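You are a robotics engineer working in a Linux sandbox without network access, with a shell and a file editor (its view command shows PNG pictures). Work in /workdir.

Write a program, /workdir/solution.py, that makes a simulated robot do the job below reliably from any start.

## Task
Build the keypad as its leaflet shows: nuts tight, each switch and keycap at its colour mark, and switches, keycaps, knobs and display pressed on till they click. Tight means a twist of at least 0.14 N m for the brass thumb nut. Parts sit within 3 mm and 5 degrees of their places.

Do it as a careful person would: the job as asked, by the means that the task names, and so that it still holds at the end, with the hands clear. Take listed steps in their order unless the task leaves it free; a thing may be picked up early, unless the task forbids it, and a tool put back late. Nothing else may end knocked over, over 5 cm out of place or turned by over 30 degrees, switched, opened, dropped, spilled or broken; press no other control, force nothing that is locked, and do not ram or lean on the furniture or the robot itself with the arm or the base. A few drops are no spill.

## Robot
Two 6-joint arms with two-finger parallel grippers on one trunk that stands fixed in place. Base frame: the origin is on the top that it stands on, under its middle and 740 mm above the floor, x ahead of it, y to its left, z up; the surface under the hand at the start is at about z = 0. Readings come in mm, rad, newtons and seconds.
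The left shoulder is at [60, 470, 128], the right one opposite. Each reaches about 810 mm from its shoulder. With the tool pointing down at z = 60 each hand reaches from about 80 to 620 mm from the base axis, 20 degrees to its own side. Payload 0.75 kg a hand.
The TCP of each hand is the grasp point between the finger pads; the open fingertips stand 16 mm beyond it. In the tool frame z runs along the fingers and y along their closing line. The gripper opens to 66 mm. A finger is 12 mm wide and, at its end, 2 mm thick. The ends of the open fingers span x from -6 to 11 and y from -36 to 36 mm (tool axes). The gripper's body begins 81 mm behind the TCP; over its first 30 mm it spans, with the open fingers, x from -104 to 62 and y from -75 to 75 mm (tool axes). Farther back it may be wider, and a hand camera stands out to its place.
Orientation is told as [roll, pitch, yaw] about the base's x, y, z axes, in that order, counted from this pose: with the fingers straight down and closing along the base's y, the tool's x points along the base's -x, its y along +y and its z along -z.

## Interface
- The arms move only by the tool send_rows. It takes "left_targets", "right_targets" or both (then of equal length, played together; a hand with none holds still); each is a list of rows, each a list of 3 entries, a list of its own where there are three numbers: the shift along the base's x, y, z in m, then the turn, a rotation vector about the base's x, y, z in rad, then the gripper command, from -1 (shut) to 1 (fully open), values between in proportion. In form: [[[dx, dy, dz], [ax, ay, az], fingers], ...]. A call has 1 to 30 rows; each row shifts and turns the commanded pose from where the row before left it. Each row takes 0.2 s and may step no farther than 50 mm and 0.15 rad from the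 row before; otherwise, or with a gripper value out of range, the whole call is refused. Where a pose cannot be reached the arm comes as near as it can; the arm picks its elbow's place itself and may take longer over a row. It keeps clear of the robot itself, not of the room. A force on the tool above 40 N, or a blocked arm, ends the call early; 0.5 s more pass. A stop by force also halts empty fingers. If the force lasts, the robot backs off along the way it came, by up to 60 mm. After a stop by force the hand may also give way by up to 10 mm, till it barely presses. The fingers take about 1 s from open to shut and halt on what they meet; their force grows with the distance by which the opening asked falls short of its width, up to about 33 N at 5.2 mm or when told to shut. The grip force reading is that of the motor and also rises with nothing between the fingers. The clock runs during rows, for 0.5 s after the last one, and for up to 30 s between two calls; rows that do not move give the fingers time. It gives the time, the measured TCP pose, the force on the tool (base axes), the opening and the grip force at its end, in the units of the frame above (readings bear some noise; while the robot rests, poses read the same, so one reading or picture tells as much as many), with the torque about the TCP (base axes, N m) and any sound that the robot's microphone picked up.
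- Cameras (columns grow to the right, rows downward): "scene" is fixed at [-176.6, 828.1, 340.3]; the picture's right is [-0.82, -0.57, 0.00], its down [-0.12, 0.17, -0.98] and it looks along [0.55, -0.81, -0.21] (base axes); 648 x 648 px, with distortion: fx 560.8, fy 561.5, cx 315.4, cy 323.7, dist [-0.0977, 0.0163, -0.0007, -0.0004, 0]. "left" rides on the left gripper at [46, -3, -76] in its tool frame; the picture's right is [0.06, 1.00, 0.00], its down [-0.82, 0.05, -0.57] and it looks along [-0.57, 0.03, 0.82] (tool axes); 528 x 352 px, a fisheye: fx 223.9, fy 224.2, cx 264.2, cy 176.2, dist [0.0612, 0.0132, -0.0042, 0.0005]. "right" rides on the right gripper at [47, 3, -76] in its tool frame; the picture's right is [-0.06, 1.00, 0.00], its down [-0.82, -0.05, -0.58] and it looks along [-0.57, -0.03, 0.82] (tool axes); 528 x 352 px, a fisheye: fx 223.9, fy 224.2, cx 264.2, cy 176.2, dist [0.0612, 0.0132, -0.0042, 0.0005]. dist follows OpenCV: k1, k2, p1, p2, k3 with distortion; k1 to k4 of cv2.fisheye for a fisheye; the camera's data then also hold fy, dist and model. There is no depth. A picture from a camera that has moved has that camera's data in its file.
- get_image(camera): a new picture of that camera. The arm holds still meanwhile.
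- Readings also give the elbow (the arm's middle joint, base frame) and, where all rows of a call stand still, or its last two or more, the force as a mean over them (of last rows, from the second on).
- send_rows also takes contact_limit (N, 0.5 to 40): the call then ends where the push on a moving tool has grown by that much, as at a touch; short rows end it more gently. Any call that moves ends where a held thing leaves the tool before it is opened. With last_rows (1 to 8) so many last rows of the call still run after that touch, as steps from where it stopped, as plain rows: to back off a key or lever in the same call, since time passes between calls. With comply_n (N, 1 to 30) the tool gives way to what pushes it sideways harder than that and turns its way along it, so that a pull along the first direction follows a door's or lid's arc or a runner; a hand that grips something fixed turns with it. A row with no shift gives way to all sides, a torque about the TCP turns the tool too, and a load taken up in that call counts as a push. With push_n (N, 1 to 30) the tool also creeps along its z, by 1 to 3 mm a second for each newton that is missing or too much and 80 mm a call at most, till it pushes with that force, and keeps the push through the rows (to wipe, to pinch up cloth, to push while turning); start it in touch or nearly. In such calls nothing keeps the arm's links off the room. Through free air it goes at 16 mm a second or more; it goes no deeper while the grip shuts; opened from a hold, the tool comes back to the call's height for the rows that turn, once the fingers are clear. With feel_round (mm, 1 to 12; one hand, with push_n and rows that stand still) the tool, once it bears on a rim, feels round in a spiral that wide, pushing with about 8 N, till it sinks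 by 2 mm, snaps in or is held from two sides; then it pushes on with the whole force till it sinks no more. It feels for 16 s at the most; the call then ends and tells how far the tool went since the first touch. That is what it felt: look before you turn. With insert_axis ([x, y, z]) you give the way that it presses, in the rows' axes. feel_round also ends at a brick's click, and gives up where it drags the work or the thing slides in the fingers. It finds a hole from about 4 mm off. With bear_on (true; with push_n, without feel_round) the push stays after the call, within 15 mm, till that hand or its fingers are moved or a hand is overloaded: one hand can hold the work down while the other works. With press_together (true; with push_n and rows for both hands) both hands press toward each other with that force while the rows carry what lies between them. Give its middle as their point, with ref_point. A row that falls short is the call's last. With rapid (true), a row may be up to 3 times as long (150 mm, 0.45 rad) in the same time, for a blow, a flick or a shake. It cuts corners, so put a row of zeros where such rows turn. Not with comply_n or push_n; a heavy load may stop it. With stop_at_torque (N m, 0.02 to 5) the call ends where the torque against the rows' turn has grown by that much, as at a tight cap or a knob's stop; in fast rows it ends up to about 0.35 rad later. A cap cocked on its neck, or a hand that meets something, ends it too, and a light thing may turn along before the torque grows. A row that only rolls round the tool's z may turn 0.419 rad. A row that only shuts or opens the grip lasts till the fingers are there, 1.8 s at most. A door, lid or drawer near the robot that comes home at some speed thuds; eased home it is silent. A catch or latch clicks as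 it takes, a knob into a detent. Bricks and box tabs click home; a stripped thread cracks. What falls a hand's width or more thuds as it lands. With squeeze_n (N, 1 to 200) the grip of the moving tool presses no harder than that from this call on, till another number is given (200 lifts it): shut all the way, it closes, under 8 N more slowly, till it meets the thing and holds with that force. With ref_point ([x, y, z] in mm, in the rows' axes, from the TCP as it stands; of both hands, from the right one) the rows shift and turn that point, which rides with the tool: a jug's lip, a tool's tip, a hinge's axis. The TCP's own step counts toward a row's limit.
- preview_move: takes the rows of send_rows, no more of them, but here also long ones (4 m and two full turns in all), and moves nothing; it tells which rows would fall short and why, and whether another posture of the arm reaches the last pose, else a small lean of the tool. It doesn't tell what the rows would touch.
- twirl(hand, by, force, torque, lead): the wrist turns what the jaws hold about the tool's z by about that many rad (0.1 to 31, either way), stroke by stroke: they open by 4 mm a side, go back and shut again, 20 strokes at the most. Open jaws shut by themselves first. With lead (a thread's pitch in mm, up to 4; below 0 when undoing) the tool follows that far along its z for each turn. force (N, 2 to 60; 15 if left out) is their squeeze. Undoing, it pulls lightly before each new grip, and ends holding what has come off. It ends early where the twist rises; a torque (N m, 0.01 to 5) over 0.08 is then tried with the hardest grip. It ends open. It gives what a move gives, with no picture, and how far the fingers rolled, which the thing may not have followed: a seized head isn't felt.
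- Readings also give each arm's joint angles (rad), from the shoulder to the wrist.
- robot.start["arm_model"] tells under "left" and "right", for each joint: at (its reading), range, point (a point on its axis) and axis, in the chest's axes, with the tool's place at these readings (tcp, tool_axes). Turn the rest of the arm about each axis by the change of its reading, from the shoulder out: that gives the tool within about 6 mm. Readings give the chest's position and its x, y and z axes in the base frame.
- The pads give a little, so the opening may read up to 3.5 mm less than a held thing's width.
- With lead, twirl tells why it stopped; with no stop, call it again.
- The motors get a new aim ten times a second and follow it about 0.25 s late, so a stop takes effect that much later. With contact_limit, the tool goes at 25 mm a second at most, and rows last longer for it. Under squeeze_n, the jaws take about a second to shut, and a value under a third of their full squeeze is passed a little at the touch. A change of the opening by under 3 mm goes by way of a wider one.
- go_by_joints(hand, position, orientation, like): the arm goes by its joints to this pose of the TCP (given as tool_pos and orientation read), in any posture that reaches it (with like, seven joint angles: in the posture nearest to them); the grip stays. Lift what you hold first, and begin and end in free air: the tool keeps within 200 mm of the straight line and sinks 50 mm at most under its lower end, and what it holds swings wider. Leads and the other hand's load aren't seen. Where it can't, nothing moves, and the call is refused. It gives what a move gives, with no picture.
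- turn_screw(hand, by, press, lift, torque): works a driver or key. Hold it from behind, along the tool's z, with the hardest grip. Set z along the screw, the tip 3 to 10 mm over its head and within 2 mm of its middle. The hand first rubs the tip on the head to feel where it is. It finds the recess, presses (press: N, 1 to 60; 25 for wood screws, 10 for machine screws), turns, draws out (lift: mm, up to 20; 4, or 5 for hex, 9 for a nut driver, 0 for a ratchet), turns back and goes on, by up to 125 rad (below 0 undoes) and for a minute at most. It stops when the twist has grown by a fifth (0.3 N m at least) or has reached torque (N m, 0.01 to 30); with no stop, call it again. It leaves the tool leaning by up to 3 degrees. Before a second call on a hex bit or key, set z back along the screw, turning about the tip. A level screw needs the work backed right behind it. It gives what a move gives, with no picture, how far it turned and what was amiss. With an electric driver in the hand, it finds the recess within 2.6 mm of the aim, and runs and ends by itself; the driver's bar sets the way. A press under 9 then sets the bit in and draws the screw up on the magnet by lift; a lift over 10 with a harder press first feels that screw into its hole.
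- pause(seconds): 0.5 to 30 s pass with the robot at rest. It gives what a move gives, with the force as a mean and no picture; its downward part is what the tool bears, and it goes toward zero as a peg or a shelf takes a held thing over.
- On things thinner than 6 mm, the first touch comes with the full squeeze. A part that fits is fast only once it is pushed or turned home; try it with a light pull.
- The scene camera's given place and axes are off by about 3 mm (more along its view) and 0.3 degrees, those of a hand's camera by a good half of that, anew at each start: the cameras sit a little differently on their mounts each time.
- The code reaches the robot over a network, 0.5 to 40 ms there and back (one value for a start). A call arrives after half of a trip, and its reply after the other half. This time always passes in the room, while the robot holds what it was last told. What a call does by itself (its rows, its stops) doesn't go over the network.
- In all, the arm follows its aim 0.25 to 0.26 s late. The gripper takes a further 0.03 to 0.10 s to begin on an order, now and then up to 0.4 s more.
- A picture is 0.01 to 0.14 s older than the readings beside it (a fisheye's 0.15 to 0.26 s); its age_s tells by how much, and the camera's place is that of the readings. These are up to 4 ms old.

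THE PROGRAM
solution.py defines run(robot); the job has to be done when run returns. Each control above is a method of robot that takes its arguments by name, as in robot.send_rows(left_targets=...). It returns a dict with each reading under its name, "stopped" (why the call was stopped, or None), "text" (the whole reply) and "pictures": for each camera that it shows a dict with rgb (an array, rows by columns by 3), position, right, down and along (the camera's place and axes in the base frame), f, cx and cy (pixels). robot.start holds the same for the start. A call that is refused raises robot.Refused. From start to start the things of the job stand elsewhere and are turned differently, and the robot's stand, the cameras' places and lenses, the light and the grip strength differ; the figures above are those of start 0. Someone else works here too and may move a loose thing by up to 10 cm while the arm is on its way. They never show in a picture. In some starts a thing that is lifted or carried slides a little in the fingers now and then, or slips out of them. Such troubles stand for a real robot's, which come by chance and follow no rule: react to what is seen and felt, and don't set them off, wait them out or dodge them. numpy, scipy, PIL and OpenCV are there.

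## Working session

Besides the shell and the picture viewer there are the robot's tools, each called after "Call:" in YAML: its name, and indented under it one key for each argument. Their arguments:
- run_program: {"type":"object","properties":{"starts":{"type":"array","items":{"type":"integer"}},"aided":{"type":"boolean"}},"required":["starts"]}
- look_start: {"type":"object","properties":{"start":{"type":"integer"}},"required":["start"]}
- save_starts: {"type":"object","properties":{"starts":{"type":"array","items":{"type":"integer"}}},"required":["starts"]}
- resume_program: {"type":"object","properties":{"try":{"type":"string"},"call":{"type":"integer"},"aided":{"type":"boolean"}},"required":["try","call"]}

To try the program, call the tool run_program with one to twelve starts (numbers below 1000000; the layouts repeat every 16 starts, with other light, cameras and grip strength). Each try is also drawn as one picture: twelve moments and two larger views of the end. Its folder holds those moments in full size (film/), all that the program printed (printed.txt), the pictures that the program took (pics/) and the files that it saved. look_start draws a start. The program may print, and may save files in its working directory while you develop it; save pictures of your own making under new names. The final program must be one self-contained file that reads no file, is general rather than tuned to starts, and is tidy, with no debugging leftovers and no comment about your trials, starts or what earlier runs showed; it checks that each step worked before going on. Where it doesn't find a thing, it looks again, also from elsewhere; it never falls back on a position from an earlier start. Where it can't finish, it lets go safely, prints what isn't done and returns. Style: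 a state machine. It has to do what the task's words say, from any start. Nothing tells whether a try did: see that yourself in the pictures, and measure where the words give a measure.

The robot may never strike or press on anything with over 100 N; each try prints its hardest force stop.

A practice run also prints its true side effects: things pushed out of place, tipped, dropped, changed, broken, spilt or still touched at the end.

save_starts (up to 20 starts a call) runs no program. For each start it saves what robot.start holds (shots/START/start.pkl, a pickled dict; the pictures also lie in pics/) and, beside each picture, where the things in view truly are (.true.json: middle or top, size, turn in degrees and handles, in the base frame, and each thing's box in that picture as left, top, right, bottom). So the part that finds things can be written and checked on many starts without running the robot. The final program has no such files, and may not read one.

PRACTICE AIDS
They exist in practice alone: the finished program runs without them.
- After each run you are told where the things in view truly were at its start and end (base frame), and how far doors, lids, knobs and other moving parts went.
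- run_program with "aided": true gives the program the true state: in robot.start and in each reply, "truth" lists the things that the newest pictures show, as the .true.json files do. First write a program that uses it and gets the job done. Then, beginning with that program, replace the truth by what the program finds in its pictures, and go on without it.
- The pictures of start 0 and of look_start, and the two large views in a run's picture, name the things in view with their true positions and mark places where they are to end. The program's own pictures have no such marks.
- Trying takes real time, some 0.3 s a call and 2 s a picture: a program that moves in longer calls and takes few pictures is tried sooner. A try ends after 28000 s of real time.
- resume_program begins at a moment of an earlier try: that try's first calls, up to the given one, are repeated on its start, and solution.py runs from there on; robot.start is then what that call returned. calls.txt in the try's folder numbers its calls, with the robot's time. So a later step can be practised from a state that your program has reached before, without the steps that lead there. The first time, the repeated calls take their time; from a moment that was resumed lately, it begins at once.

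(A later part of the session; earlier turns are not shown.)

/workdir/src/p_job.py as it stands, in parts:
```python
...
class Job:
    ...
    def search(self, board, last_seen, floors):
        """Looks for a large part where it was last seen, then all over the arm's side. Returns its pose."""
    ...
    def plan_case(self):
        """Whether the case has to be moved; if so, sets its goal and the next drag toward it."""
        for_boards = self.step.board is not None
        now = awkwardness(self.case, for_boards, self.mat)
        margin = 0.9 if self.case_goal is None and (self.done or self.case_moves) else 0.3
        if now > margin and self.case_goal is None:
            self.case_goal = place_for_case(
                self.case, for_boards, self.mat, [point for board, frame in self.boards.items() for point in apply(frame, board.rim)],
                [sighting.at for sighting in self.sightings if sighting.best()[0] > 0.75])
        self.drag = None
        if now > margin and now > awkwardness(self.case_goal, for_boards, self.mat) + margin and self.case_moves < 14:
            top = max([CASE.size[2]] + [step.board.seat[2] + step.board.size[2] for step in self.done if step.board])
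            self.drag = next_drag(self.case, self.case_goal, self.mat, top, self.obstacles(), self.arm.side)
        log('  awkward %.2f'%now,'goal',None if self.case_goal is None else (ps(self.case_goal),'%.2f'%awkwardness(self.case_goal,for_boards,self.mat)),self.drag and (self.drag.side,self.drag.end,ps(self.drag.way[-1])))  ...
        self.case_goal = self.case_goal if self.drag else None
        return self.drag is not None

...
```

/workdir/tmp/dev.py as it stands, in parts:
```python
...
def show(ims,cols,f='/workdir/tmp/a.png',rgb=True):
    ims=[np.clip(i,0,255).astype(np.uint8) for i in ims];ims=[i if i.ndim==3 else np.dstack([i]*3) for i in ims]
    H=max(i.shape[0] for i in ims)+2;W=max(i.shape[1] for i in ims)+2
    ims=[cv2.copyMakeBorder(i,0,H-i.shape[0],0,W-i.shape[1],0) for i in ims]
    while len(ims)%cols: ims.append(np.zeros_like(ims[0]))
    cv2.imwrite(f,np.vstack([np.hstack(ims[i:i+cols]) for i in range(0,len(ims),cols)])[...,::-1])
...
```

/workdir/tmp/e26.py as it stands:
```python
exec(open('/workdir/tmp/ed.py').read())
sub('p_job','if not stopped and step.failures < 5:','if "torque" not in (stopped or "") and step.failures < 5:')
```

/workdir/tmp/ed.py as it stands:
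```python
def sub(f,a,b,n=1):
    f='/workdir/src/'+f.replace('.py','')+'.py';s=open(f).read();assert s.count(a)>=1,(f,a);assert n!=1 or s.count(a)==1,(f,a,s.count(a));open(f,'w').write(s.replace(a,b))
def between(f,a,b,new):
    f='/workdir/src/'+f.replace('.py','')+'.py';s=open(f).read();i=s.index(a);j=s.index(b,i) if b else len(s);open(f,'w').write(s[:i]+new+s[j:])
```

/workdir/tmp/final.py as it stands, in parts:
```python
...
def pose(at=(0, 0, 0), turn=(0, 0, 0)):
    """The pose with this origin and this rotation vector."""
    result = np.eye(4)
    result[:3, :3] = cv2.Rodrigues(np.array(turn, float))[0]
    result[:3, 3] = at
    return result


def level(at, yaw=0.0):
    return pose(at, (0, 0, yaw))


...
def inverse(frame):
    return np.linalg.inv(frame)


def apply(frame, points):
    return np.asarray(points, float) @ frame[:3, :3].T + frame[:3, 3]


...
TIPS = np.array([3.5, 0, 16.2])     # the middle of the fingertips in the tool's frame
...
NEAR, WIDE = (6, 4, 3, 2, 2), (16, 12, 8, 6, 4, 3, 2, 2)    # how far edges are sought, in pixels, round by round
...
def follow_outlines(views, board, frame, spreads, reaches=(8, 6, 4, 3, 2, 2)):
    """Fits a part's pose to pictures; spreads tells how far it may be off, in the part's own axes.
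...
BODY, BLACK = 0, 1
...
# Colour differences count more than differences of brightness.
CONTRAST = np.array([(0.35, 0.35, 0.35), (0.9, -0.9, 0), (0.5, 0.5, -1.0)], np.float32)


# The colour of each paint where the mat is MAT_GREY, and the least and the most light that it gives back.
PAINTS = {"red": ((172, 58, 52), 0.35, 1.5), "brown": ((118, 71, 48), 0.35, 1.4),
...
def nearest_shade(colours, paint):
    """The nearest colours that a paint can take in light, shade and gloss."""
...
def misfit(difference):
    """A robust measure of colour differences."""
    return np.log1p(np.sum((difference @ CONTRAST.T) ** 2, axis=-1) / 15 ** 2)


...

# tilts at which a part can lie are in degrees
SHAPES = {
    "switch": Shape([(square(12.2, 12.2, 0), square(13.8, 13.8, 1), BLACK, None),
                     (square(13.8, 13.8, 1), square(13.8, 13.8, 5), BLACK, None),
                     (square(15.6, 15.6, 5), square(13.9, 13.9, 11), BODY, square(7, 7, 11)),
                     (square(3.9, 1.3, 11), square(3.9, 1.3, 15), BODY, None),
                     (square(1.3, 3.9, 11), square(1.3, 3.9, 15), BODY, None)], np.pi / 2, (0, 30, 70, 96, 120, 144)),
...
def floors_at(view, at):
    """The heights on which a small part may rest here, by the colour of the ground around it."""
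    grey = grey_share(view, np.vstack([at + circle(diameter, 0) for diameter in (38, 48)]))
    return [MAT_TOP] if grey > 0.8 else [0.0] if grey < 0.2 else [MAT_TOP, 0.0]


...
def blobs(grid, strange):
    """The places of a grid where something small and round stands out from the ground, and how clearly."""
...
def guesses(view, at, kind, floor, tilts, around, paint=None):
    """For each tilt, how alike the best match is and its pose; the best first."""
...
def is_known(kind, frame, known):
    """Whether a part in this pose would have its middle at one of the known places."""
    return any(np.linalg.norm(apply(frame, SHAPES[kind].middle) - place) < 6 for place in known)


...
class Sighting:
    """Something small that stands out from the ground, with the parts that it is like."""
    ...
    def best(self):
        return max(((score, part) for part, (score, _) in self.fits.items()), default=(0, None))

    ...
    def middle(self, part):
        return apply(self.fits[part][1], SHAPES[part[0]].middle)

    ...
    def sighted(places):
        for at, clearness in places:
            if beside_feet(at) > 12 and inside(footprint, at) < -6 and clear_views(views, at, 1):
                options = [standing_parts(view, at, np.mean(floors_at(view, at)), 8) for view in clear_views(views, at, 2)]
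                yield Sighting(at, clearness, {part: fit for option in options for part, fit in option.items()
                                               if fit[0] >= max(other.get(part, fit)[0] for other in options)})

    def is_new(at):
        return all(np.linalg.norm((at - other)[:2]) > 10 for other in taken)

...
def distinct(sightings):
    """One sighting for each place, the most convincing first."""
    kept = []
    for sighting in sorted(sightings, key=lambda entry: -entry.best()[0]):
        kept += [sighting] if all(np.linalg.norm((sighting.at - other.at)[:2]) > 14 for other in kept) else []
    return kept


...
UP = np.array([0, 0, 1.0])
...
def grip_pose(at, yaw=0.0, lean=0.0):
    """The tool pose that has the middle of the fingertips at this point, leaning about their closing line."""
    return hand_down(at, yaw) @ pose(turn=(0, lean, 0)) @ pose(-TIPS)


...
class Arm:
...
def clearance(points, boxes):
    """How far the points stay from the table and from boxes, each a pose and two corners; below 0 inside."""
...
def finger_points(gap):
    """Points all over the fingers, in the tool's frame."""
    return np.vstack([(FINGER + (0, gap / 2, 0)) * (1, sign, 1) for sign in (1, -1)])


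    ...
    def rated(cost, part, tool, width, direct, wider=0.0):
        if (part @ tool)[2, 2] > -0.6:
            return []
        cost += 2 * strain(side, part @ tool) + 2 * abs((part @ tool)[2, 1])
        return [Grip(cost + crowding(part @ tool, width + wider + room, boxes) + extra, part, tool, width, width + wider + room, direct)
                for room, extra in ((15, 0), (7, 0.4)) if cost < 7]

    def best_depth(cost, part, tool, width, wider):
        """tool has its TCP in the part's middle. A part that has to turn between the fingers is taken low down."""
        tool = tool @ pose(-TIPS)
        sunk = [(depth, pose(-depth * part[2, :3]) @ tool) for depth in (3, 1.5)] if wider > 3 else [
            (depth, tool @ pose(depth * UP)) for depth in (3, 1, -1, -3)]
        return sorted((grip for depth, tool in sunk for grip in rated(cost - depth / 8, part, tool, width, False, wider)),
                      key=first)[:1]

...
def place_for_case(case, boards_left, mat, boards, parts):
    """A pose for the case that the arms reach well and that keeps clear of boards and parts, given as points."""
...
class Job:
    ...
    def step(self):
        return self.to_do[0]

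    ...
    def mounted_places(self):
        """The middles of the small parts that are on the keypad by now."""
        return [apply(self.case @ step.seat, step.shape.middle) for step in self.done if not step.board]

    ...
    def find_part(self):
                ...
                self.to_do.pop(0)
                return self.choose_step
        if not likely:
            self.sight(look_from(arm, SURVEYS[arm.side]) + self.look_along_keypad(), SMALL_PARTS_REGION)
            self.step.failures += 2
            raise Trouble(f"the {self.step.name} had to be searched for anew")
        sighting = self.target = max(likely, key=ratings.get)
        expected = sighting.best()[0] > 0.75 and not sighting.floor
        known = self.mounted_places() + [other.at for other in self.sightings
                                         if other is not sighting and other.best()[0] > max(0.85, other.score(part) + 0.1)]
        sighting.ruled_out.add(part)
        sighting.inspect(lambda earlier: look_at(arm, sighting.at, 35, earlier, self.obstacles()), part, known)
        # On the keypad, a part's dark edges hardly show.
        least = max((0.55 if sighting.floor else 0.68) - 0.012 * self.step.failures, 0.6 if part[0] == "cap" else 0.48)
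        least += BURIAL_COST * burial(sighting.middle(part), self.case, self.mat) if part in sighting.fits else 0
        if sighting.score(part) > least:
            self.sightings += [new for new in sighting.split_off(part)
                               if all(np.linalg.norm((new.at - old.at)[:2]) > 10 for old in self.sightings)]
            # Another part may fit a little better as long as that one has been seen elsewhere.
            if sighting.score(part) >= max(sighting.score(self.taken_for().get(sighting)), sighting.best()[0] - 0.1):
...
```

```bash
cd /workdir; sed -n 861,1230p tmp/final.py
```

```text
# ---------------------------------------------------------------- finding the small parts

# Each part is (kind, paint), in the leaflet's order.
PARTS = ([("nut", "brass")] * 2 + [(kind, colour) for kind in ("switch", "cap") for colour in COLOURS]
         + [("display", "purple")] + [("knob", "grey")] * 2)
PAINT_HUES = {"red": 3, "brown": 20, "brass": 40, "yellow": 43, "green": 127, "blue": 220, "purple": 263}
FAINT_EDGE = 2.5
BLOB_CELL = 1.5
STRAY_FLOOR = 14.0      # about how high, in the case's frame, a part rests that has fallen onto the keypad
BURIAL_COST = 0.07      # what a likeness loses for each mm that the part would have to be sunk into the ground
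# How alike a part has to be to count as shown on the keypad.
SHOWN = {"nut": 0.55, "switch": 0.6, "cap": 0.6, "display": 0.6, "knob": 0.5}


def find_mat(views):
    """The corners of the grey mat, as far as it lies on the right arm's side."""
    grid = ground_grid((120, -500), (510, 150), MAT_TOP, 2.0)
    rgb = seen_from_above(views, [view.rgb for view in views], grid)[0]
    grey = (rgb[..., 0] - rgb[..., 2] < 0.15 * rgb.max(axis=2)) & (rgb.max(axis=2) > 90)
    grey = cv2.morphologyEx(grey.astype(np.uint8), cv2.MORPH_OPEN, np.ones((9, 9), np.uint8))
    _, labels, stats, _ = cv2.connectedComponentsWithStats(grey)
    grey = labels == 1 + np.argmax(stats[1:, cv2.CC_STAT_AREA])
    xs, ys = grid[:, 0, 0], grid[0, :, 1]
    columns, rows = grey.sum(axis=0) > 80, grey.sum(axis=1) > 150
    near, far = xs[grey.argmax(axis=0)], xs[::-1][grey[::-1].argmax(axis=0)]
    slope, *_ = theilslopes(near[columns], ys[columns])
    near, far = (np.median((edge - slope * ys)[columns]) for edge in (near, far))
    end = np.median((ys[grey.argmax(axis=1)] + slope * xs)[rows])
    return apply(level((0, 0, 0), -slope), [(near, end, 0), (far, end, 0), (far, 400, 0), (near, 400, 0)])


def inside(corners, point):
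    """How far a point lies inside a polygon; below 0 outside."""
    return cv2.pointPolygonTest(np.array(corners[:, :2], np.float32), (float(point[0]), float(point[1])), True)


def grey_share(view, points):
    """How many of these points show the grey of the mat rather than the table."""
    pixels = view.project(points)
    colours = sample(view.rgb, pixels)[view.shows(pixels)]
    return np.mean(np.r_[colours[:, 0] - colours[:, 2] < 0.15 * colours.max(axis=1), 0.5])


def floors_at(view, at):
    """The heights on which a small part may rest here, by the colour of the ground around it."""
    grey = grey_share(view, np.vstack([at + circle(diameter, 0) for diameter in (38, 48)]))
    return [MAT_TOP] if grey > 0.8 else [0.0] if grey < 0.2 else [MAT_TOP, 0.0]


def strangeness(view):
    """How much each pixel differs from the ground around it."""
    total = cv2.blur(np.dstack([view.rgb, np.ones_like(view.free)]) * view.free[..., None], (41, 41))
    filled = np.where(view.free[..., None] > 0, view.rgb, total[..., :3] / (total[..., 3:] + 1e-6))
    width = int(55 * view.focal[0] / view.camera[2, 3]) | 1
    ground = cv2.medianBlur(np.clip(filled * 0.8, 0, 255).astype(np.uint8), min(width, 151)) / np.float32(0.8)
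    return misfit(view.rgb - shaded(ground, view.rgb)).astype(np.float32)


def blobs(grid, strange):
    """The places of a grid where something small and round stands out from the ground, and how clearly."""
    width = 8 / BLOB_CELL
    image = cv2.GaussianBlur(strange, (0, 0), width)
    xx, yy, xy = (cv2.Sobel(image, cv2.CV_32F, *order) / 4 for order in ((2, 0), (0, 2), (1, 1)))
    roundness = (-(xx + yy) / 2 - np.hypot((xx - yy) / 2, xy)) * width ** 2
    peaks = (roundness == cv2.dilate(roundness, np.ones((21, 21), np.uint8))) & (roundness > 0.1)
    return list(zip(grid[peaks], roundness[peaks]))


def clear_views(views, at, count):
    """The nearest views that show all of a small part here."""
    ring = at + circle(26, 0)
    usable = [view for view in views if near_camera(view, at, 1.3) and view.shows(view.project(ring)).mean() > 0.85]
    return sorted(usable, key=lambda view: np.linalg.norm(view.camera[:3, 3] - at))[:count]


def edge_field(rgb):
    """For each pixel the direction of its edge, as a doubled angle; 1 long where the edge is clear."""
    image = cv2.GaussianBlur(rgb.astype(np.float32) @ CONTRAST.T, (0, 0), 0.6)
    across, down = cv2.Sobel(image, -1, 1, 0) / 8, cv2.Sobel(image, -1, 0, 1) / 8
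    field = np.dstack([np.sum(across ** 2 - down ** 2, axis=2), np.sum(2 * across * down, axis=2)])
    return field / (np.sum(across ** 2 + down ** 2, axis=2, keepdims=True) + np.float32(FAINT_EDGE ** 2))


def shows_ribs(shape, frame):
    """Whether this is a knob on its side: its ribs then glint, and it mirrors the colours around it."""
    return shape is SHAPES["knob"] and abs(frame[2, 2]) < 0.6


class Matcher:
    """Compares the edges of a drawn part with those of a picture, up to some mm around a point.

    With a paint, places of another colour count for less."""

    def __init__(self, view, at, shape, around, paint=None):
        radius = np.linalg.norm(shape.size) / 2
        self.view, self.at, self.shape = view, at, shape
        self.small, large = Patch(view, at, radius), Patch(view, at, radius + around)
        self.field = edge_field(large.rgb) * cv2.erode(large.free, np.ones((5, 5), np.uint8))[..., None]
        self.power = np.sum(self.field ** 2, axis=2)
        self.painted = np.exp(-misfit(large.rgb - nearest_shade(large.rgb, paint))).astype(np.float32) if paint else None

    def match(self, frame):
        """How alike the edges are at best, from 0 to 1, and the pose shifted sideways to that place."""
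        drawn = self.small.paint(self.shape, frame, self.shape.inks, np.float32((100, 100, 160)))
        template = edge_field(drawn)
        if shows_ribs(self.shape, frame):
            axis = complex(*unit(self.view.project(self.at + frame[:3, 2]) - self.view.project(self.at)))
            side = cv2.erode((drawn[..., 2] < 105).astype(np.float32), np.ones((3, 3), np.uint8))
            template -= side[..., None] * np.float32(0.6 * np.array([(axis ** 2).real, (axis ** 2).imag]))
        covered = cv2.dilate((drawn[..., 2] < 130).astype(np.float32), np.ones((3, 3), np.uint8))
        power = cv2.matchTemplate(self.power, covered, cv2.TM_CCORR) + np.sum(template ** 2)
        scores = 2 * cv2.matchTemplate(self.field, template, cv2.TM_CCORR) / power
        if self.painted is not None:
            body = ((drawn[..., 0] > 85) & (drawn[..., 2] < drawn[..., 0] + 20)).astype(np.float32)
            scores *= np.minimum(0.4 + cv2.matchTemplate(self.painted, body, cv2.TM_CCORR) / (body.sum() + 3), 1)
        _, score, _, pixel = cv2.minMaxLoc(scores)
        pixel = self.view.project(self.at) + pixel - (len(scores) - 1) / 2
        return score, pose(self.view.on_plane(self.view.rays(pixel), self.at[2]) - self.at) @ frame


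def paint_of(patches, kind, frame):
    """The paint, among those of this kind of part, that its colour comes nearest to; None if it is like none."""
    shape, totals = SHAPES[kind], np.full((2, 4), 1e-6)
    for patch in patches:
        cover = patch.cover(shape, frame)[..., 1:]
        glare = (patch.rgb.min(axis=2) > 175) & (kind in ("nut", "knob", "display"))
        for material in (BODY, BLACK):
            weights = cover[..., shape.materials[1:] == material].sum(axis=2) ** 4 * patch.free * (1 - 0.95 * glare)
            totals[material] += np.r_[np.tensordot(weights, patch.rgb), weights.sum()]
    body, black = (totals[:, :3] / totals[:, 3:]).astype(np.float32)
    if body.max() < 45 or kind == "switch" and black.max() > 0.8 * body.max() and np.ptp(black) > np.ptp(body) / 2 - 8:
        return None
    hue, saturation, _ = cv2.cvtColor(body.reshape(1, 1, 3), cv2.COLOR_RGB2HSV).ravel()
    paints = [paint for other, paint in PARTS if other == kind]
    if saturation < (0.4 if shows_ribs(shape, frame) else 0.1 if shape.mirrors and not 80 < hue < 170 else 0.24):
        paint = next((paint for paint in paints if paint not in PAINT_HUES), None)
    else:
        apart = {paint: abs(wrap(hue - PAINT_HUES[paint], 360)) for paint in paints if paint in PAINT_HUES}
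        paint = min((paint for paint in apart if apart[paint] < 35), key=apart.get, default=None)
    return paint if paint and body.max() > (PAINTS[paint][1] + 0.08) * max(PAINTS[paint][0]) else None


def patches_of(views, kind, frame):
    shape = SHAPES[kind]
    return [Patch(view, apply(frame, shape.middle), np.linalg.norm(shape.size) / 2 + 7) for view in views]


def likeness(views, kind, frame, paint=None):
    """How well a part in this pose matches the edges in the pictures."""
    shape = SHAPES[kind]
    return float(np.mean([Matcher(view, apply(frame, shape.middle), shape, 0, paint).match(frame)[0] for view in views]))


def guesses(view, at, kind, floor, tilts, around, paint=None):
    """For each tilt, how alike the best match is and its pose; the best first."""
    shape, found = SHAPES[kind], []
    for tilt in np.radians(tilts):
        period = 2 * np.pi if tilt % np.pi else shape.period
        frames = [shape.resting(at, floor, yaw, tilt) for yaw in np.arange(0, period - 0.01, np.pi / 12).tolist() or [0]]
        middle = view.on_plane(view.rays(view.project(at)), apply(frames[0], shape.middle)[2])
        matcher = Matcher(view, middle, shape, around, paint)
        found.append(max((matcher.match(pose(np.r_[(middle - at)[:2], 0]) @ frame) for frame in frames), key=first))
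    return sorted(found, key=first, reverse=True)


def standing_parts(view, at, floor, around):
    """For each part that may stand here, a keycap also on its head: how alike it is, and its pose."""
    fits = {}
    for kind, shape in SHAPES.items():
        score, frame = guesses(view, at, kind, floor, (0, 180) if kind == "cap" else (0,), around + 6 * (kind == "display"))[0]
        patches = patches_of([view], kind, frame)
        paint = score > 0.4 and paint_of(patches, kind, frame)
        if paint:
            frame = fit_shape(patches, (kind, paint), frame, (2, 2, 0, 0, 0, 0.15 * bool(shape.period)), (1, 0))
            fits[kind, paint] = max(score, likeness([view], kind, frame)) + 0.1 * (paint in ("grey", "white")), frame
    return fits


def in_depth(view, other, kind, frame, paint):
    """A pose that fits one picture, shifted along its line of sight to where it fits the other one best."""
    middle = apply(frame, SHAPES[kind].middle)
    depths = np.arange(-24 if middle[2] > 24 else -12, 7.6, 1.5)
    options = [pose(unit(middle - view.camera[:3, 3]) * depth) @ frame for depth in depths]
    return max(options, key=lambda option: likeness([other], kind, option, paint))


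def is_known(kind, frame, known):
    """Whether a part in this pose would have its middle at one of the known places."""
    return any(np.linalg.norm(apply(frame, SHAPES[kind].middle) - place) < 6 for place in known)


def burial(at, case, mat):
    """How much lower this point is than the middle of a part can be on the keypad or the mat under it."""
    tops = [(footprint(board, case @ pose(board.seat)), case[2, 3] + board.seat[2] + board.size[2]) for board in BOARDS]
    return max([0] + [top + 4 - at[2] for corners, top in tops + [(mat, MAT_TOP)] if inside(corners, at) > 1])


def lying_parts(views, at, floor, kind, wanted, known):
    """Fits one kind of part to two pictures, in any way that it can lie or lean, leaving out the known places.

    The wanted paint is looked for first."""
    shape, fits = SHAPES[kind], {}

    def fitted(frame, margins):
        patches = patches_of(views, kind, frame)
        paint = paint_of(patches, kind, frame)
        if paint:
            spreads = (4, 4, 4, 0.25, 0.25, 0.25 * bool(shape.period or tilt_of(frame)))
            frame = fit_shape(patches, (kind, paint), frame, spreads, margins)
            faint = {"grey": True, "white": tilt_of(frame) < 1, "brass": 1 < tilt_of(frame) < 2.4}.get(paint, False)
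            paint, fit = paint_of(patches, kind, frame), (likeness(views, kind, frame) + 0.1 * faint, frame)
        if paint and not is_known(kind, frame, known):
            fits[kind, paint] = max(fit, fits.get((kind, paint), fit), key=first)

    # A neighbour may draw all the guesses of a wide search onto itself.
    searches = [(18, 3), (5, 2)] if any(np.linalg.norm(place - at) < 28 for place in known) else [(18, 3)]
    for (view, other), (around, count) in product((views, views[::-1]), searches):
        for _, frame in guesses(view, at, kind, floor, shape.rests, around, wanted)[:count]:
            fitted(in_depth(view, other, kind, frame, wanted), (2, 2, 1, 1, 0, 0))
    for _, frame in list(fits.values()):
        fitted(frame, (1, 1, 0, 0))
    return fits


def knob_places(views, region):
    """The places that look like a knob, which hardly stands out from the mat but by its edges."""
    found = []
    for at in ground_grid(region[0], region[1], 15, 30.0).reshape(-1, 3):
        for view in clear_views(views, at, 1):
            score, frame = guesses(view, at, "knob", MAT_TOP, (0,), 18)[0]
            found += [(apply(frame, (0, 0, 4)), score)] if score > 0.45 else []
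    return sorted(found, key=lambda entry: -entry[1])


class Sighting:
    """Something small that stands out from the ground, with the parts that it is like."""

    def __init__(self, at, clearness, fits, disturbed=False, floor=None):
        self.at, self.clearness = at, clearness
        self.disturbed = disturbed      # whether it may have fallen or been knocked
        self.floor = floor              # about how high it rests, if it lies on the keypad
        self.ruled_out, self.views = set(), []
        self.tried = []                 # the tool poses with which the hand has reached for it
        self.take(fits)

    def take(self, fits):
        """Takes over these fits, each a likeness and a pose by its part, and the place of a convincing one."""
        self.fits = fits
        score, part = self.best()
        if score > 0.75:
            self.at = self.middle(part)

    def best(self):
        return max(((score, part) for part, (score, _) in self.fits.items()), default=(0, None))

    def score(self, part):
        return self.fits.get(part, (0,))[0]

    def middle(self, part):
        return apply(self.fits[part][1], SHAPES[part[0]].middle)

    def inspect(self, look, part, known):
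        """Fits the parts to a close picture, and to a second one unless the first plainly shows one that stands upright.

        known are the middles of other parts, which do not count."""
        self.views, at = [look([])], self.at
        floors = [self.floor] if self.floor else floors_at(self.views[0], at)
        fits = {} if self.floor else standing_parts(self.views[0], at, np.mean(floors), 14)
        self.take({other: fit for other, fit in fits.items() if not is_known(other[0], fit[1], known)})
        score, seen = self.best()
        plain = score > (0.86 if seen == part else 0.97) and tilt_of(self.fits[seen][1]) < 1
        if not plain or self.disturbed or len(floors) > 1:
            self.at, fits = self.at if seen == part else at, {}
            self.views.append(look(self.views))
            for kind in {other[0] for other in PARTS if other[1] == part[1] or self.score(other) > 0.7}:
                fits.update(lying_parts(self.views, self.at, np.mean(floors), kind, part[1], known))
            self.take(fits)

    def try_lying(self, views, part):
        """Notes how like this part it looks, in any way that the part can lie."""
        kind, paint = part
        for view in clear_views(views, self.at, 2):
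            score, frame = guesses(view, self.at, kind, np.mean(floors_at(view, self.at)), SHAPES[kind].rests, 10, paint)[0]
            if score > max(0.55, self.score(part)) and paint_of(patches_of([view], kind, frame), kind, frame) == paint:
                self.fits[part] = min(score, 0.74), frame

    def split_off(self, part):
        """Keeps the fits that lie where that of this part does. Returns sightings for the convincing ones among the rest."""
        beside = [other for other in self.fits if np.linalg.norm(self.middle(other) - self.middle(part)) > 11]
        others = [Sighting(self.at, 0.5, {other: self.fits[other]}) for other in beside if self.score(other) > 0.75]
        self.fits = {other: fit for other, fit in self.fits.items() if other not in beside}
        self.at = self.middle(part)
        return others

    def rating(self, part, taken_for):
        """How likely this is the part. What is like no part may still be one that lies on its side."""
        own, rival = self.score(part), self.score(taken_for)
        same_paint = any(paint == part[1] for _, paint in self.fits)
        odd = 0.3 * min(self.clearness, 0.6) + 0.2 * same_paint + 0.2
        return max(own, odd) - 2 * max(rival - max(own, 0.75), 0) + 0.4 * (self.disturbed and own > 0)


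def shared_out(sightings, parts):
    """The part that each sighting is taken for, if each of these parts goes to the one that is most like it."""
    parts, taken_for = list(parts), {}
    matches = [(score, sighting, part) for sighting in sightings for part, (score, _) in sighting.fits.items()]
    for _, sighting, part in sorted(matches, key=first, reverse=True):
        if part in parts and sighting not in taken_for:
            parts.remove(part)
            taken_for[sighting] = part
    return taken_for


def find_sightings(views, footprint, region):
    """The small things that lie in a region, outside the footprint of the case."""
    def sighted(places):
        for at, clearness in places:
            if beside_feet(at) > 12 and inside(footprint, at) < -6 and clear_views(views, at, 1):
                options = [standing_parts(view, at, np.mean(floors_at(view, at)), 8) for view in clear_views(views, at, 2)]
                yield Sighting(at, clearness, {part: fit for option in options for part, fit in option.items()
                                               if fit[0] >= max(other.get(part, fit)[0] for other in options)})

    def is_new(at):
        return all(np.linalg.norm((at - other)[:2]) > 10 for other in taken)

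    grid = ground_grid(region[0], region[1], 12, BLOB_CELL)
    strange = seen_from_above(views, [strangeness(view) for view in views], grid)[0]
    places = blobs(grid, strange)
    for at, _ in knob_places(views, region):
        taken = [other for other, _ in places]
        places += [(at, 0.1)] if is_new(at) else []
    sightings = distinct(sighted(places))
    # Two things side by side make one blob. The second one shows once the first is left out.
    for sighting in sightings:
        score, part = sighting.best()
        if score > 0.85:
            strange[np.linalg.norm((grid - sighting.at)[..., :2], axis=2) < SHAPES[part[0]].size[0] / 2 + 4] = 0
    taken = [sighting.at for sighting in sightings]
    return distinct(sightings + list(sighted(blob for blob in blobs(grid, strange) if blob[1] > 0.2 and is_new(blob[0]))))


def find_strays(views, case, mat, part, known):
    """Sightings of a part that may have fallen onto the keypad, leaving out the known places."""
    (kind, paint), floor, sightings = part, case[2, 3] + STRAY_FLOOR, []
    encoders = [] if kind == "knob" else [apply(case, CIRCUIT.seat + (*at, 0)) for at in ENCODERS]
    for at in apply(case, ground_grid((-110, -22), (111, 23), 20, 22.0).reshape(-1, 3)):
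        views_here = clear_views(views, at, 2)
        for view, other in zip(views_here, views_here[::-1]):
            score, frame = guesses(view, at, kind, floor, SHAPES[kind].rests, 12, paint)[0]
            if score > 0.5:
                frame = in_depth(view, other, kind, frame, paint)
                middle = apply(frame, SHAPES[kind].middle)
                score = likeness(views_here, kind, frame, paint) - BURIAL_COST * burial(middle, case, mat)
                is_other = is_known(kind, frame, known) or any(np.linalg.norm((middle - place)[:2]) < 10 for place in encoders)
                if score > 0.45 and not is_other:
                    sightings.append(Sighting(middle, 0.25, {part: (score, frame)}, score > 0.78, floor))
    return distinct(sightings)[:3]


def distinct(sightings):
    """One sighting for each place, the most convincing first."""
    kept = []
    for sighting in sorted(sightings, key=lambda entry: -entry.best()[0]):
        kept += [sighting] if all(np.linalg.norm((sighting.at - other.at)[:2]) > 14 for other in kept) else []
    return kept


# ---------------------------------------------------------------- moving an arm

FULL_OPENING = 66.0
```

```bash
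cd /workdir; cat /tmp/m1.txt | tail -5; grep -c Traceback /tmp/mock_start1/log.txt; tail -22 /tmp/mock_start1/log.txt | cut -c1-140; grep -E "borne|stop the stroke" /tmp/mock_start1/log.txt | head; for f in src/*.py; do awk -v f=$f 'length>120 && $0 !~ /#dbg/ {print f":"NR":"$0}' $f; done
```

```text
0
survey circuit board #0 t=0 cpu=2 wall=0
  aligned left 0.67 [ 0.    0.01  0.2   1.47  0.11 -1.58  0.5   0.09 -0.04  0.  ] [-0.  -0.  -0.3  6.4] touches [] -> []
  locate circuit board 2 [247.  293.9  20. ] [ -0.8  -0.1 -89.5] [0.94 0.61]
  locate damper 2 [328.1 294.1  20. ] [  0.4  -0.  -89.5] [0.87 0.86]
src/d_boards.py:100:        shown = {CIRCUIT: board.outlines[:-2], DAMPER: board.outlines[:PLATE not in boards], PLATE: board.outlines[1:]}[board]
src/d_boards.py:221:            found += [follow_outlines(views, board, seed @ level((0, 0, 0), yaw) @ pose(turn=(roll, 0, 0)), spreads, WIDE[1:])
src/e_small.py:69:            self.inks[face[1] - 1] = np.array((100, 100, 100) if self.materials[face[1]] == BODY else (20, 20, 20)) + shade
src/e_small.py:186:            slopes.append([filtered(drawn(probe / 2) - drawn(-probe / 2)) / probe.sum() for probe in np.diag(probes)[free]])
src/f_find.py:102:        self.painted = np.exp(-misfit(large.rgb - nearest_shade(large.rgb, paint))).astype(np.float32) if paint else None
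src/f_find.py:153:    return float(np.mean([Matcher(view, apply(frame, shape.middle), shape, 0, paint).match(frame)[0] for view in views]))
src/f_find.py:161:        frames = [shape.resting(at, floor, yaw, tilt) for yaw in np.arange(0, period - 0.01, np.pi / 12).tolist() or [0]]
src/f_find.py:172:        score, frame = guesses(view, at, kind, floor, (0, 180) if kind == "cap" else (0,), around + 6 * (kind == "display"))[0]
src/f_find.py:265:        """Fits the parts to a close picture, and to a second one unless the first plainly shows one that stands upright.
src/f_find.py:285:            score, frame = guesses(view, self.at, kind, np.mean(floors_at(view, self.at)), SHAPES[kind].rests, 10, paint)[0]
src/f_find.py:290:        """Keeps the fits that lie where that of this part does. Returns sightings for the convincing ones among the rest."""
src/f_find.py:321:                options = [standing_parts(view, at, np.mean(floors_at(view, at)), 8) for view in clear_views(views, at, 2)]
src/f_find.py:341:    return distinct(sightings + list(sighted(blob for blob in blobs(grid, strange) if blob[1] > 0.2 and is_new(blob[0]))))
src/f_find.py:356:                is_other = is_known(kind, frame, known) or any(np.linalg.norm((middle - place)[:2]) < 10 for place in encoders)
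src/m_arm.py:13:GRIPPER_BODY = np.array([(x, sign * y, -81) for x, y in ((-104, 25), (-25, 75), (25, 75), (62, 25)) for sign in (1, -1)])
src/n_survey.py:17:    "right": {"red": (13, 3), "yellow": (13, 2), "green": (13, 3), "blue": (13, 3), "orange": (25, 2), "purple": (12, 3)}}
src/o_plan.py:43:    return shortfall([clearance(apply(tool, finger_points(gap)), boxes) / 2.2, clearance(apply(tool, GRIPPER_BODY), boxes) / 12])
src/o_plan.py:55:    boxes = [box for box in boxes if clearance(middle[None] + 30 * UP, [box]) < 40 or clearance(middle[None], [box]) < 80]
src/o_plan.py:63:        return [Grip(cost + crowding(part @ tool, width + wider + room, boxes) + extra, part, tool, width, width + wider + room, direct)
src/o_plan.py:71:        return sorted((grip for depth, tool in sunk for grip in rated(cost - depth / 8, part, tool, width, False, wider)),
src/o_plan.py:83:            tool = nudged(grip_pose(shape.middle, lengthwise * np.pi / 2, lean) @ pose(TIPS), np.r_[0, 0, 0, skew * part[2, :3]])
src/o_plan.py:90:        tool, wider = grip_pose(middle, yaw, lean) @ pose(TIPS + (0, (span.max() + span.min()) / 2, 0)), np.ptp(span) - least
src/o_plan.py:91:        options += best_depth(4 + abs(lean) + wider / 5, frame, inverse(frame) @ tool, least, wider) if wider < 8 else []
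src/o_plan.py:189:    options = [(cost + 0.15 * in_the_way(line(case, goal, 20), goal, parts).sum(), goal) for cost, goal in sorted(options, key=first)[:100]]
src/p_job.py:106:        blocks = [block(apply(step.seat, square(*step.shape.size)), step.fitting.home) for step in steps if not step.board]
src/p_job.py:112:        boxes = [(level(self.mat[0], np.arctan2(along[1], along[0])), [(0, 0, -20), (np.linalg.norm(along), 840, MAT_TOP)])]
src/p_job.py:166:        """Updates the case's pose if these pictures bear it out. Its ends, which may glare, need not show every time."""
src/p_job.py:299:                self.case, for_boards, self.mat, [point for board, frame in self.boards.items() for point in apply(frame, board.rim)],
src/p_job.py:543:        return shared_out(self.sightings, [step.part for step in self.to_do + self.left_undone if step.seat is not None])
src/p_job.py:550:        likely = [sighting for sighting in self.sightings if part not in sighting.ruled_out and ratings[sighting] > 0.33]
src/p_job.py:563:                                         if other is not sighting and other.best()[0] > max(0.85, other.score(part) + 0.1)]
src/p_job.py:590:            return grip.cost + 0.7 * sum(np.linalg.norm(step_to(grip.part @ grip.tool, old)[3:]) < 0.15 for old in tried)
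src/p_job.py:618:        clear = apply(frame, step.shape.corners)[:, 2].max() + 3 - apply(frame @ grip.tool, finger_points(20))[:, 2].min()
src/p_job.py:676:        self.sightings.append(Sighting(apply(frame, step.shape.middle), 0.5, {step.part: (0.76, frame)}, disturbed=True))
src/p_job.py:804:        self.sightings.append(Sighting(apply(frame, step.shape.middle), 0.5, {step.part: (0.76, frame)}, True, frame[2, 3]))
```

```bash
cd /workdir; cp -r src tmp/src_ctx18; cat > tmp/e27.py <<'E'
exec(open('/workdir/tmp/ed.py').read())
import ast,glob,re
sub('f_find','and to a second one unless the first plainly shows one that stands upright.','and to a second one unless the first plainly shows an upright part.')
sub('f_find','Keeps the fits that lie where that of this part does. Returns sightings for the convincing ones among the rest.','Keeps the fits that lie where that of this part does. Returns sightings for the other convincing ones.')
sub('p_job','Its ends, which may glare, need not show every time.','Its ends may glare and need not always show.')
sub('p_job','''            self.case_goal = place_for_case(
                self.case, for_boards, self.mat, [point for board, frame in self.boards.items() for point in apply(frame, board.rim)],
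                [sighting.at for sighting in self.sightings if sighting.best()[0] > 0.75])
''','''            boards = [point for board, frame in self.boards.items() for point in apply(frame, board.rim)]
            parts = [sighting.at for sighting in self.sightings if sighting.best()[0] > 0.75]
            self.case_goal = place_for_case(self.case, for_boards, self.mat, boards, parts)
''')
for f in sorted(glob.glob('/workdir/src/*.py')):
    old=open(f).read();out=[]
    for l in old.split('\n'):
        if len(l)>120 and '#dbg' not in l:
            st=[];opts=[];q=False
            for i,c in enumerate(l):
                if c=='"': q=not q
                if q: continue
                if c in '([{': st.append(i)
                elif c in ')]}' and st: st.pop()
                elif c==' ' and st and i<=120:
                    kind=0 if l[i:i+5]==' for ' else 1 if l[i-1]==',' and not re.search(r'for [\w, ]+$',l[:i]) else 1 if l[i:i+4]==' if ' else 3 if l[i:i+6]==' else ' or l[i:i+3] in(' @ ',' - ') else None
                    if kind is not None and st[-1]+1+len(l)-i-1<=120: opts.append((len(st)+kind*.4,-i,i,st[-1]+1))
            if opts:
                _,_,i,ind=min(opts);l=l[:i]+'\n'+' '*ind+l[i+1:]
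            print(l)
        out.append(l)
    new='\n'.join(out)
    assert ast.dump(ast.parse(new))==ast.dump(ast.parse(old))
    open(f,'w').write(new)
E
python3 tmp/e27.py
```

```text
        shown = {CIRCUIT: board.outlines[:-2], DAMPER: board.outlines[:PLATE not in boards],
                 PLATE: board.outlines[1:]}[board]
            found += [follow_outlines(views, board, seed @ level((0, 0, 0), yaw) @ pose(turn=(roll, 0, 0)), spreads,
                                      WIDE[1:])
            self.inks[face[1] - 1] = np.array((100, 100, 100)
                                              if self.materials[face[1]] == BODY else (20, 20, 20)) + shade
            slopes.append([filtered(drawn(probe / 2) - drawn(-probe / 2)) / probe.sum()
                           for probe in np.diag(probes)[free]])
        self.painted = np.exp(-misfit(large.rgb
                                      - nearest_shade(large.rgb, paint))).astype(np.float32) if paint else None
    return float(np.mean([Matcher(view, apply(frame, shape.middle), shape, 0, paint).match(frame)[0]
                          for view in views]))
        frames = [shape.resting(at, floor, yaw, tilt)
                  for yaw in np.arange(0, period - 0.01, np.pi / 12).tolist() or [0]]
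        score, frame = guesses(view, at, kind, floor, (0, 180) if kind == "cap" else (0,),
                               around + 6 * (kind == "display"))[0]
            score, frame = guesses(view, self.at, kind, np.mean(floors_at(view, self.at)), SHAPES[kind].rests, 10,
                                   paint)[0]
                options = [standing_parts(view, at, np.mean(floors_at(view, at)), 8)
                           for view in clear_views(views, at, 2)]
    return distinct(sightings + list(sighted(blob
                                             for blob in blobs(grid, strange) if blob[1] > 0.2 and is_new(blob[0]))))
                is_other = is_known(kind, frame, known) or any(np.linalg.norm((middle - place)[:2]) < 10
                                                               for place in encoders)
GRIPPER_BODY = np.array([(x, sign * y, -81) for x, y in ((-104, 25), (-25, 75), (25, 75), (62, 25))
                         for sign in (1, -1)])
    "right": {"red": (13, 3), "yellow": (13, 2), "green": (13, 3), "blue": (13, 3), "orange": (25, 2),
              "purple": (12, 3)}}
    return shortfall([clearance(apply(tool, finger_points(gap)), boxes) / 2.2,
                      clearance(apply(tool, GRIPPER_BODY), boxes) / 12])
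    boxes = [box
             for box in boxes if clearance(middle[None] + 30 * UP, [box]) < 40 or clearance(middle[None], [box]) < 80]
        return [Grip(cost + crowding(part @ tool, width + wider + room, boxes) + extra, part, tool, width,
                     width + wider + room, direct)
        return sorted((grip for depth, tool in sunk
                       for grip in rated(cost - depth / 8, part, tool, width, False, wider)),
            tool = nudged(grip_pose(shape.middle, lengthwise * np.pi / 2, lean) @ pose(TIPS),
                          np.r_[0, 0, 0, skew * part[2, :3]])
        tool, wider = grip_pose(middle, yaw,
                                lean) @ pose(TIPS + (0, (span.max() + span.min()) / 2, 0)), np.ptp(span) - least
        options += best_depth(4 + abs(lean) + wider / 5, frame, inverse(frame) @ tool, least,
                              wider) if wider < 8 else []
    options = [(cost + 0.15 * in_the_way(line(case, goal, 20), goal, parts).sum(), goal)
               for cost, goal in sorted(options, key=first)[:100]]
        blocks = [block(apply(step.seat, square(*step.shape.size)), step.fitting.home)
                  for step in steps if not step.board]
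        boxes = [(level(self.mat[0], np.arctan2(along[1], along[0])),
                  [(0, 0, -20), (np.linalg.norm(along), 840, MAT_TOP)])]
        return shared_out(self.sightings,
                          [step.part for step in self.to_do + self.left_undone if step.seat is not None])
        likely = [sighting
                  for sighting in self.sightings if part not in sighting.ruled_out and ratings[sighting] > 0.33]
                                         if other is not sighting and other.best()[0] > max(0.85,
                                                                                            other.score(part) + 0.1)]
            return grip.cost + 0.7 * sum(np.linalg.norm(step_to(grip.part @ grip.tool, old)[3:]) < 0.15
                                         for old in tried)
        clear = apply(frame, step.shape.corners)[:, 2].max() + 3 - apply(frame @ grip.tool, finger_points(20))[:,
                                                                                                               2].min()
        self.sightings.append(Sighting(apply(frame, step.shape.middle), 0.5, {step.part: (0.76, frame)},
                                       disturbed=True))
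        self.sightings.append(Sighting(apply(frame, step.shape.middle), 0.5, {step.part: (0.76, frame)}, True,
                                       frame[2, 3]))
```

```bash
cd /workdir; cat > tmp/e28.py <<'E'
exec(open('/workdir/tmp/ed.py').read())
sub('d_boards','''            found += [follow_outlines(views, board, seed @ level((0, 0, 0), yaw) @ pose(turn=(roll, 0, 0)), spreads,
                                      WIDE[1:])
                      for yaw in (0, np.pi)]
''','''            seeds = [seed @ level((0, 0, 0), yaw) @ pose(turn=(roll, 0, 0)) for yaw in (0, np.pi)]
            found += [follow_outlines(views, board, frame, spreads, WIDE[1:]) for frame in seeds]
''')
sub('e_small','''            self.inks[face[1] - 1] = np.array((100, 100, 100)
                                              if self.materials[face[1]] == BODY else (20, 20, 20)) + shade
''','''            self.inks[face[1] - 1] = (100 if self.materials[face[1]] == BODY else 20) + shade
''')
sub('f_find','''        self.painted = np.exp(-misfit(large.rgb
                                      - nearest_shade(large.rgb, paint))).astype(np.float32) if paint else None
''','''        self.painted = None
        if paint:
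            self.painted = np.exp(-misfit(large.rgb - nearest_shade(large.rgb, paint))).astype(np.float32)
''')
sub('f_find','''        score, frame = guesses(view, at, kind, floor, (0, 180) if kind == "cap" else (0,),
                               around + 6 * (kind == "display"))[0]
''','''        tilts = (0, 180) if kind == "cap" else (0,)
        score, frame = guesses(view, at, kind, floor, tilts, around + 6 * (kind == "display"))[0]
''')
sub('f_find','''            score, frame = guesses(view, self.at, kind, np.mean(floors_at(view, self.at)), SHAPES[kind].rests, 10,
                                   paint)[0]
''','''            floor = np.mean(floors_at(view, self.at))
            score, frame = guesses(view, self.at, kind, floor, SHAPES[kind].rests, 10, paint)[0]
''')
sub('f_find','''    return distinct(sightings + list(sighted(blob
                                             for blob in blobs(grid, strange) if blob[1] > 0.2 and is_new(blob[0]))))
''','''    places = [(at, clearness) for at, clearness in blobs(grid, strange) if clearness > 0.2 and is_new(at)]
    return distinct(sightings + list(sighted(places)))
''')
sub('f_find','''                is_other = is_known(kind, frame, known) or any(np.linalg.norm((middle - place)[:2]) < 10
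                                                               for place in encoders)
                if score > 0.45 and not is_other:
''','''                is_encoder = any(np.linalg.norm((middle - place)[:2]) < 10 for place in encoders)
                if score > 0.45 and not is_encoder and not is_known(kind, frame, known):
''')
sub('o_plan','''    boxes = [box
             for box in boxes if clearance(middle[None] + 30 * UP, [box]) < 40 or clearance(middle[None], [box]) < 80]
''','''    boxes = [box for box in boxes
             if clearance(middle[None] + 30 * UP, [box]) < 40 or clearance(middle[None], [box]) < 80]
''')
sub('o_plan','''        return sorted((grip for depth, tool in sunk
                       for grip in rated(cost - depth / 8, part, tool, width, False, wider)),
                      key=first)[:1]
''','''        found = [grip for depth, tool in sunk for grip in rated(cost - depth / 8, part, tool, width, False, wider)]
        return sorted(found, key=first)[:1]
''')
sub('o_plan','''        tool, wider = grip_pose(middle, yaw,
                                lean) @ pose(TIPS + (0, (span.max() + span.min()) / 2, 0)), np.ptp(span) - least
        options += best_depth(4 + abs(lean) + wider / 5, frame, inverse(frame) @ tool, least,
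                              wider) if wider < 8 else []
''','''        tool = grip_pose(middle, yaw, lean) @ pose(TIPS + (0, (span.max() + span.min()) / 2, 0))
        wider = np.ptp(span) - least
        if wider < 8:
            options += best_depth(4 + abs(lean) + wider / 5, frame, inverse(frame) @ tool, least, wider)
''')
sub('p_job','''        likely = [sighting
                  for sighting in self.sightings if part not in sighting.ruled_out and ratings[sighting] > 0.33]
''','''        likely = [sighting for sighting in self.sightings
                  if part not in sighting.ruled_out and ratings[sighting] > 0.33]
''')
sub('p_job','''        known = self.mounted_places() + [other.at for other in self.sightings
                                         if other is not sighting and other.best()[0] > max(0.85,
                                                                                            other.score(part) + 0.1)]
''','''        known = self.mounted_places()
        known += [other.at for other in self.sightings
                  if other is not sighting and other.best()[0] > max(0.85, other.score(part) + 0.1)]
''')
sub('p_job','''        clear = apply(frame, step.shape.corners)[:, 2].max() + 3 - apply(frame @ grip.tool, finger_points(20))[:,
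                                                                                                               2].min()
''','''        top = apply(frame, step.shape.corners)[:, 2].max()
        clear = top + 3 - apply(frame @ grip.tool, finger_points(20))[:, 2].min()
''')
sub('p_job','''        self.sightings.append(Sighting(apply(frame, step.shape.middle), 0.5, {step.part: (0.76, frame)},
                                       disturbed=True))
''','''        middle = apply(frame, step.shape.middle)
        self.sightings.append(Sighting(middle, 0.5, {step.part: (0.76, frame)}, disturbed=True))
''')
sub('p_job','''        self.sightings.append(Sighting(apply(frame, step.shape.middle), 0.5, {step.part: (0.76, frame)}, True,
                                       frame[2, 3]))
''','''        middle = apply(frame, step.shape.middle)
        self.sightings.append(Sighting(middle, 0.5, {step.part: (0.76, frame)}, disturbed=True, floor=frame[2, 3]))
''')
sub('e_small','''(0.5, 0.5, -1.0)], np.float32)


# The colour''','''(0.5, 0.5, -1.0)], np.float32)
# The colour''')
sub('e_small','# tilts at which a part can lie are in degrees','# The tilts at which a part can lie are in degrees.')
E
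python3 tmp/e28.py; python3 tmp/build.py /workdir/tmp/final.py | grep -v "unused local"; awk 'length>120' tmp/final.py; cat /tmp/m1.txt | tail -5; grep -c Traceback /tmp/mock_start1/log.txt; tail -22 /tmp/mock_start1/log.txt | cut -c1-140; grep -E "borne|stop the stroke" /tmp/mock_start1/log.txt | head
```

```text
unused globals ['FINGER_CUTS']
unused methods [] unused attributes []
unknown attributes ['SPREADS']
2733 lines; over 125: []
trouble in pick_part: the grey knob has moved
trouble in pick_part: the grey knob has moved
trouble in press_part: the grey knob did not go in
the red cap could not be made out on its seat
the keypad is built
0
DONE grey knob failures 13
  #951 send_rows  | heard: snap
  case #952 [316.1 -14.2   8.5] [  0.    0.  145.8] by [ 0. -0.  0.] 0.90 0.90 [5 4] [429 114] newest 0.90
  on seat 0.20 [ 0. -0.] grey
  case #954 [316.1 -14.2   8.5] [  0.    0.  145.8] by [ 0. -0.  0.] 0.90 0.90 [6 4] [189  44] newest 0.90
  on seat 0.90 [ 0. -0.] grey
  case #956 [316.1 -14.2   8.5] [  0.    0.  145.8] by [ 0. -0.  0.] 0.90 0.90 [2 2] [207  46] newest 0.90
  on seat 0.90 [ 0. -0.] None
  case #958 [316.1 -14.2   8.5] [  0.    0.  145.8] by [ 0. -0.  0.] 0.90 0.90 [4 2] [277  60] newest 0.90
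  on seat 0.20 [ 0. -0.] white
  #959 send_rows  | heard: snap
  case #961 [316.1 -14.2   8.5] [  0.    0.  145.8] by [ 0. -0.  0.] 0.90 0.90 [5 4] [372  99] newest 0.90
  on seat 0.90 [ 0. -0.] white
  case #963 [316.1 -14.2   8.5] [  0.    0.  145.8] by [ 0. -0.  0.] 0.90 0.90 [3 0] [310  47] newest 0.90
  on seat 0.90 [0. 0.] None
  case #965 [316.1 -14.2   8.5] [  0.    0.  145.8] by [ 0. -0.  0.] 0.90 0.90 [7 2] [220  42] newest 0.90
  on seat 0.90 [ 0. -0.] None
  #966 send_rows  | heard: snap
  case #967 [316.1 -14.2   8.5] [  0.    0.  145.8] by [ 0. -0.  0.] 0.90 0.90 [0 0] [130  27] newest 0.90
  on seat 0.90 [0. 0.] grey
finish  #967 t=1472 cpu=123 wall=116
END 1482.100000000147
TROUBLE the nut did not stop the stroke 
TROUBLE the nut did not stop the stroke 
TROUBLE the nut did not stop the stroke 
TROUBLE the nut did not stop the stroke 
```

```bash
cd /workdir; cat tmp/harness.py | head -60 | cut -c1-200; cat tmp/build.py | cut -c1-200
```

```text
# dev harness: exec'd inside solution.py during development
exec(open('/workdir/tmp/dev.py').read())
import re,traceback
LOG=open('log.txt','w')
def log(*a): print(*a,file=LOG,flush=True)
def start_no(): return int(os.getcwd().split('start')[-1].split('_')[0])
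def text(r): return ' '.join(l for l in r['text'].split('\n') if not re.match(r'(left_|right_|chest|time:|stops so far|hardest press|(left|right) joints allow)',l)).strip()[:200]
def ps(F): return '%s %s'%(F[:3,3].round(1),np.degrees(Rotation.from_matrix(F[:3,:3]).as_euler('xyz')).round(1))
class Spy:
    def __init__(s,robot): s.r=robot;s.start=robot.start;s.n=0;s.truth={};s.Refused=robot.Refused;s.last=None;s.time=0;s.tag=''
    def __getattr__(s,name):
        f=getattr(s.r,name)
        def call(**k):
            r=f(**k);s.n+=1;s.last=r;s.time=r.get('time',s.time)
            for t in r.get('truth') or []: s.truth[t['name']]=t
            if (name!='get_image' or 'heard' in r['text']) and text(r): log('  #%d'%s.n,name,{a:b for a,b in k.items() if a.startswith('stop')} or '','|',text(r))
            return r
        return call
def _look(a):
    r=a.listen(a.robot.get_image(camera=a.side));p=r['pictures'][a.side]
    d=dict(h=a.side,pic=p,tag=a.robot.tag,op=float(a.reading('opening')),truth=r.get('truth'),cal=a.calibration.values.copy(),mount=a.calibration.mount,gains=a.gains,blur=a.calibration.blur)
    os.makedirs('rec',exist_ok=True);pickle.dump(d,open('rec/%04d.pkl'%a.robot.n,'wb'))
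    v=View(p,a.calibration,float(a.reading('opening')),a.gains);v.n=a.robot.n;return v
Arm.look=_look
def traced(cls):
    import functools
    for name in 'survey clear_way move_case find_board pick_board start_nut lay_board put_board_back check_board find_part pick_part set_part_down check_hold align_part press_part press_again press_fr
        if not hasattr(cls,name): continue
        def wrap_(f,name):
            @functools.wraps(f)
            def g(s):
                s.robot.tag=name+' '+(s.step.name if s.to_do else '');log('%s #%d t=%.0f cpu=%.0f wall=%.0f'%(s.robot.tag,s.robot.n,s.robot.time,time.process_time(),time.time()-T0));return f(s)
            return g
        setattr(cls,name,wrap_(getattr(cls,name),name))
T0=time.time();traced(Job)
def dev_run(robot,prepare=None):
    import contextlib
    J=Job(Spy(robot))
    if prepare: prepare(J)
    try:
        with contextlib.redirect_stdout(LOG): J.run()
    except Exception: log(traceback.format_exc())
    log('END t=%.0f'%J.robot.time)
import random
def VARIANT(step): return random.choice((0,0.5) if step.kind=='cap' else (0,1))
"""python3 tmp/build.py [out]: concatenates src into one file and checks it."""
import glob,sys,ast,builtins,re,symtable
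out=sys.argv[1] if len(sys.argv)>1 else '/workdir/tmp/final.py'
s=''.join(l for f in sorted(glob.glob('/workdir/src/[a-y]_*.py')) for l in open(f) if not l.rstrip().endswith('#dbg'))
open(out,'w').write(s);T=symtable.symtable(s,out,'exec');G={x.get_name() for x in T.get_symbols() if x.is_assigned() or x.is_imported() or x.is_namespace()}
used=set()
def walk(t):
    for x in t.get_symbols():
        if x.is_referenced() and (x.is_global() or t is T):
            used.add(x.get_name())
            if x.get_name() not in G and not hasattr(builtins,x.get_name()): print('UNDEFINED',x.get_name(),'in',t.get_name())
        if t.get_type()=='function' and x.is_local() and not x.is_referenced() and not x.is_parameter() and x.get_name()!='_' and not any(x.get_name() in [y.get_name() for y in c.get_symbols()] for c 
    for c in t.get_children(): walk(c)
walk(T);print('unused globals',sorted(G-used-{'run'}))
tree=ast.parse(s);attrs={n.attr for n in ast.walk(tree) if isinstance(n,ast.Attribute) and isinstance(n.ctx,ast.Load)}
stored={n.attr for n in ast.walk(tree) if isinstance(n,ast.Attribute) and isinstance(n.ctx,ast.Store)}
meth={m.name for c in tree.body if isinstance(c,ast.ClassDef) for m in c.body if isinstance(m,ast.FunctionDef)}
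print('unused methods',sorted(m for m in meth-attrs if not m.startswith('__')),'unused attributes',sorted(stored-attrs))
own={n.attr for n in ast.walk(tree) if isinstance(n,ast.Attribute) and isinstance(n.ctx,ast.Load) and (isinstance(n.value,ast.Name) and n.value.id in('self','arm','step','sighting','view') or isinstan
print('unknown attributes',sorted(own-meth-stored))
print(len(s.split('\n')),'lines; over 125:',[i+1 for i,l in enumerate(s.split('\n')) if len(l)>125])
```

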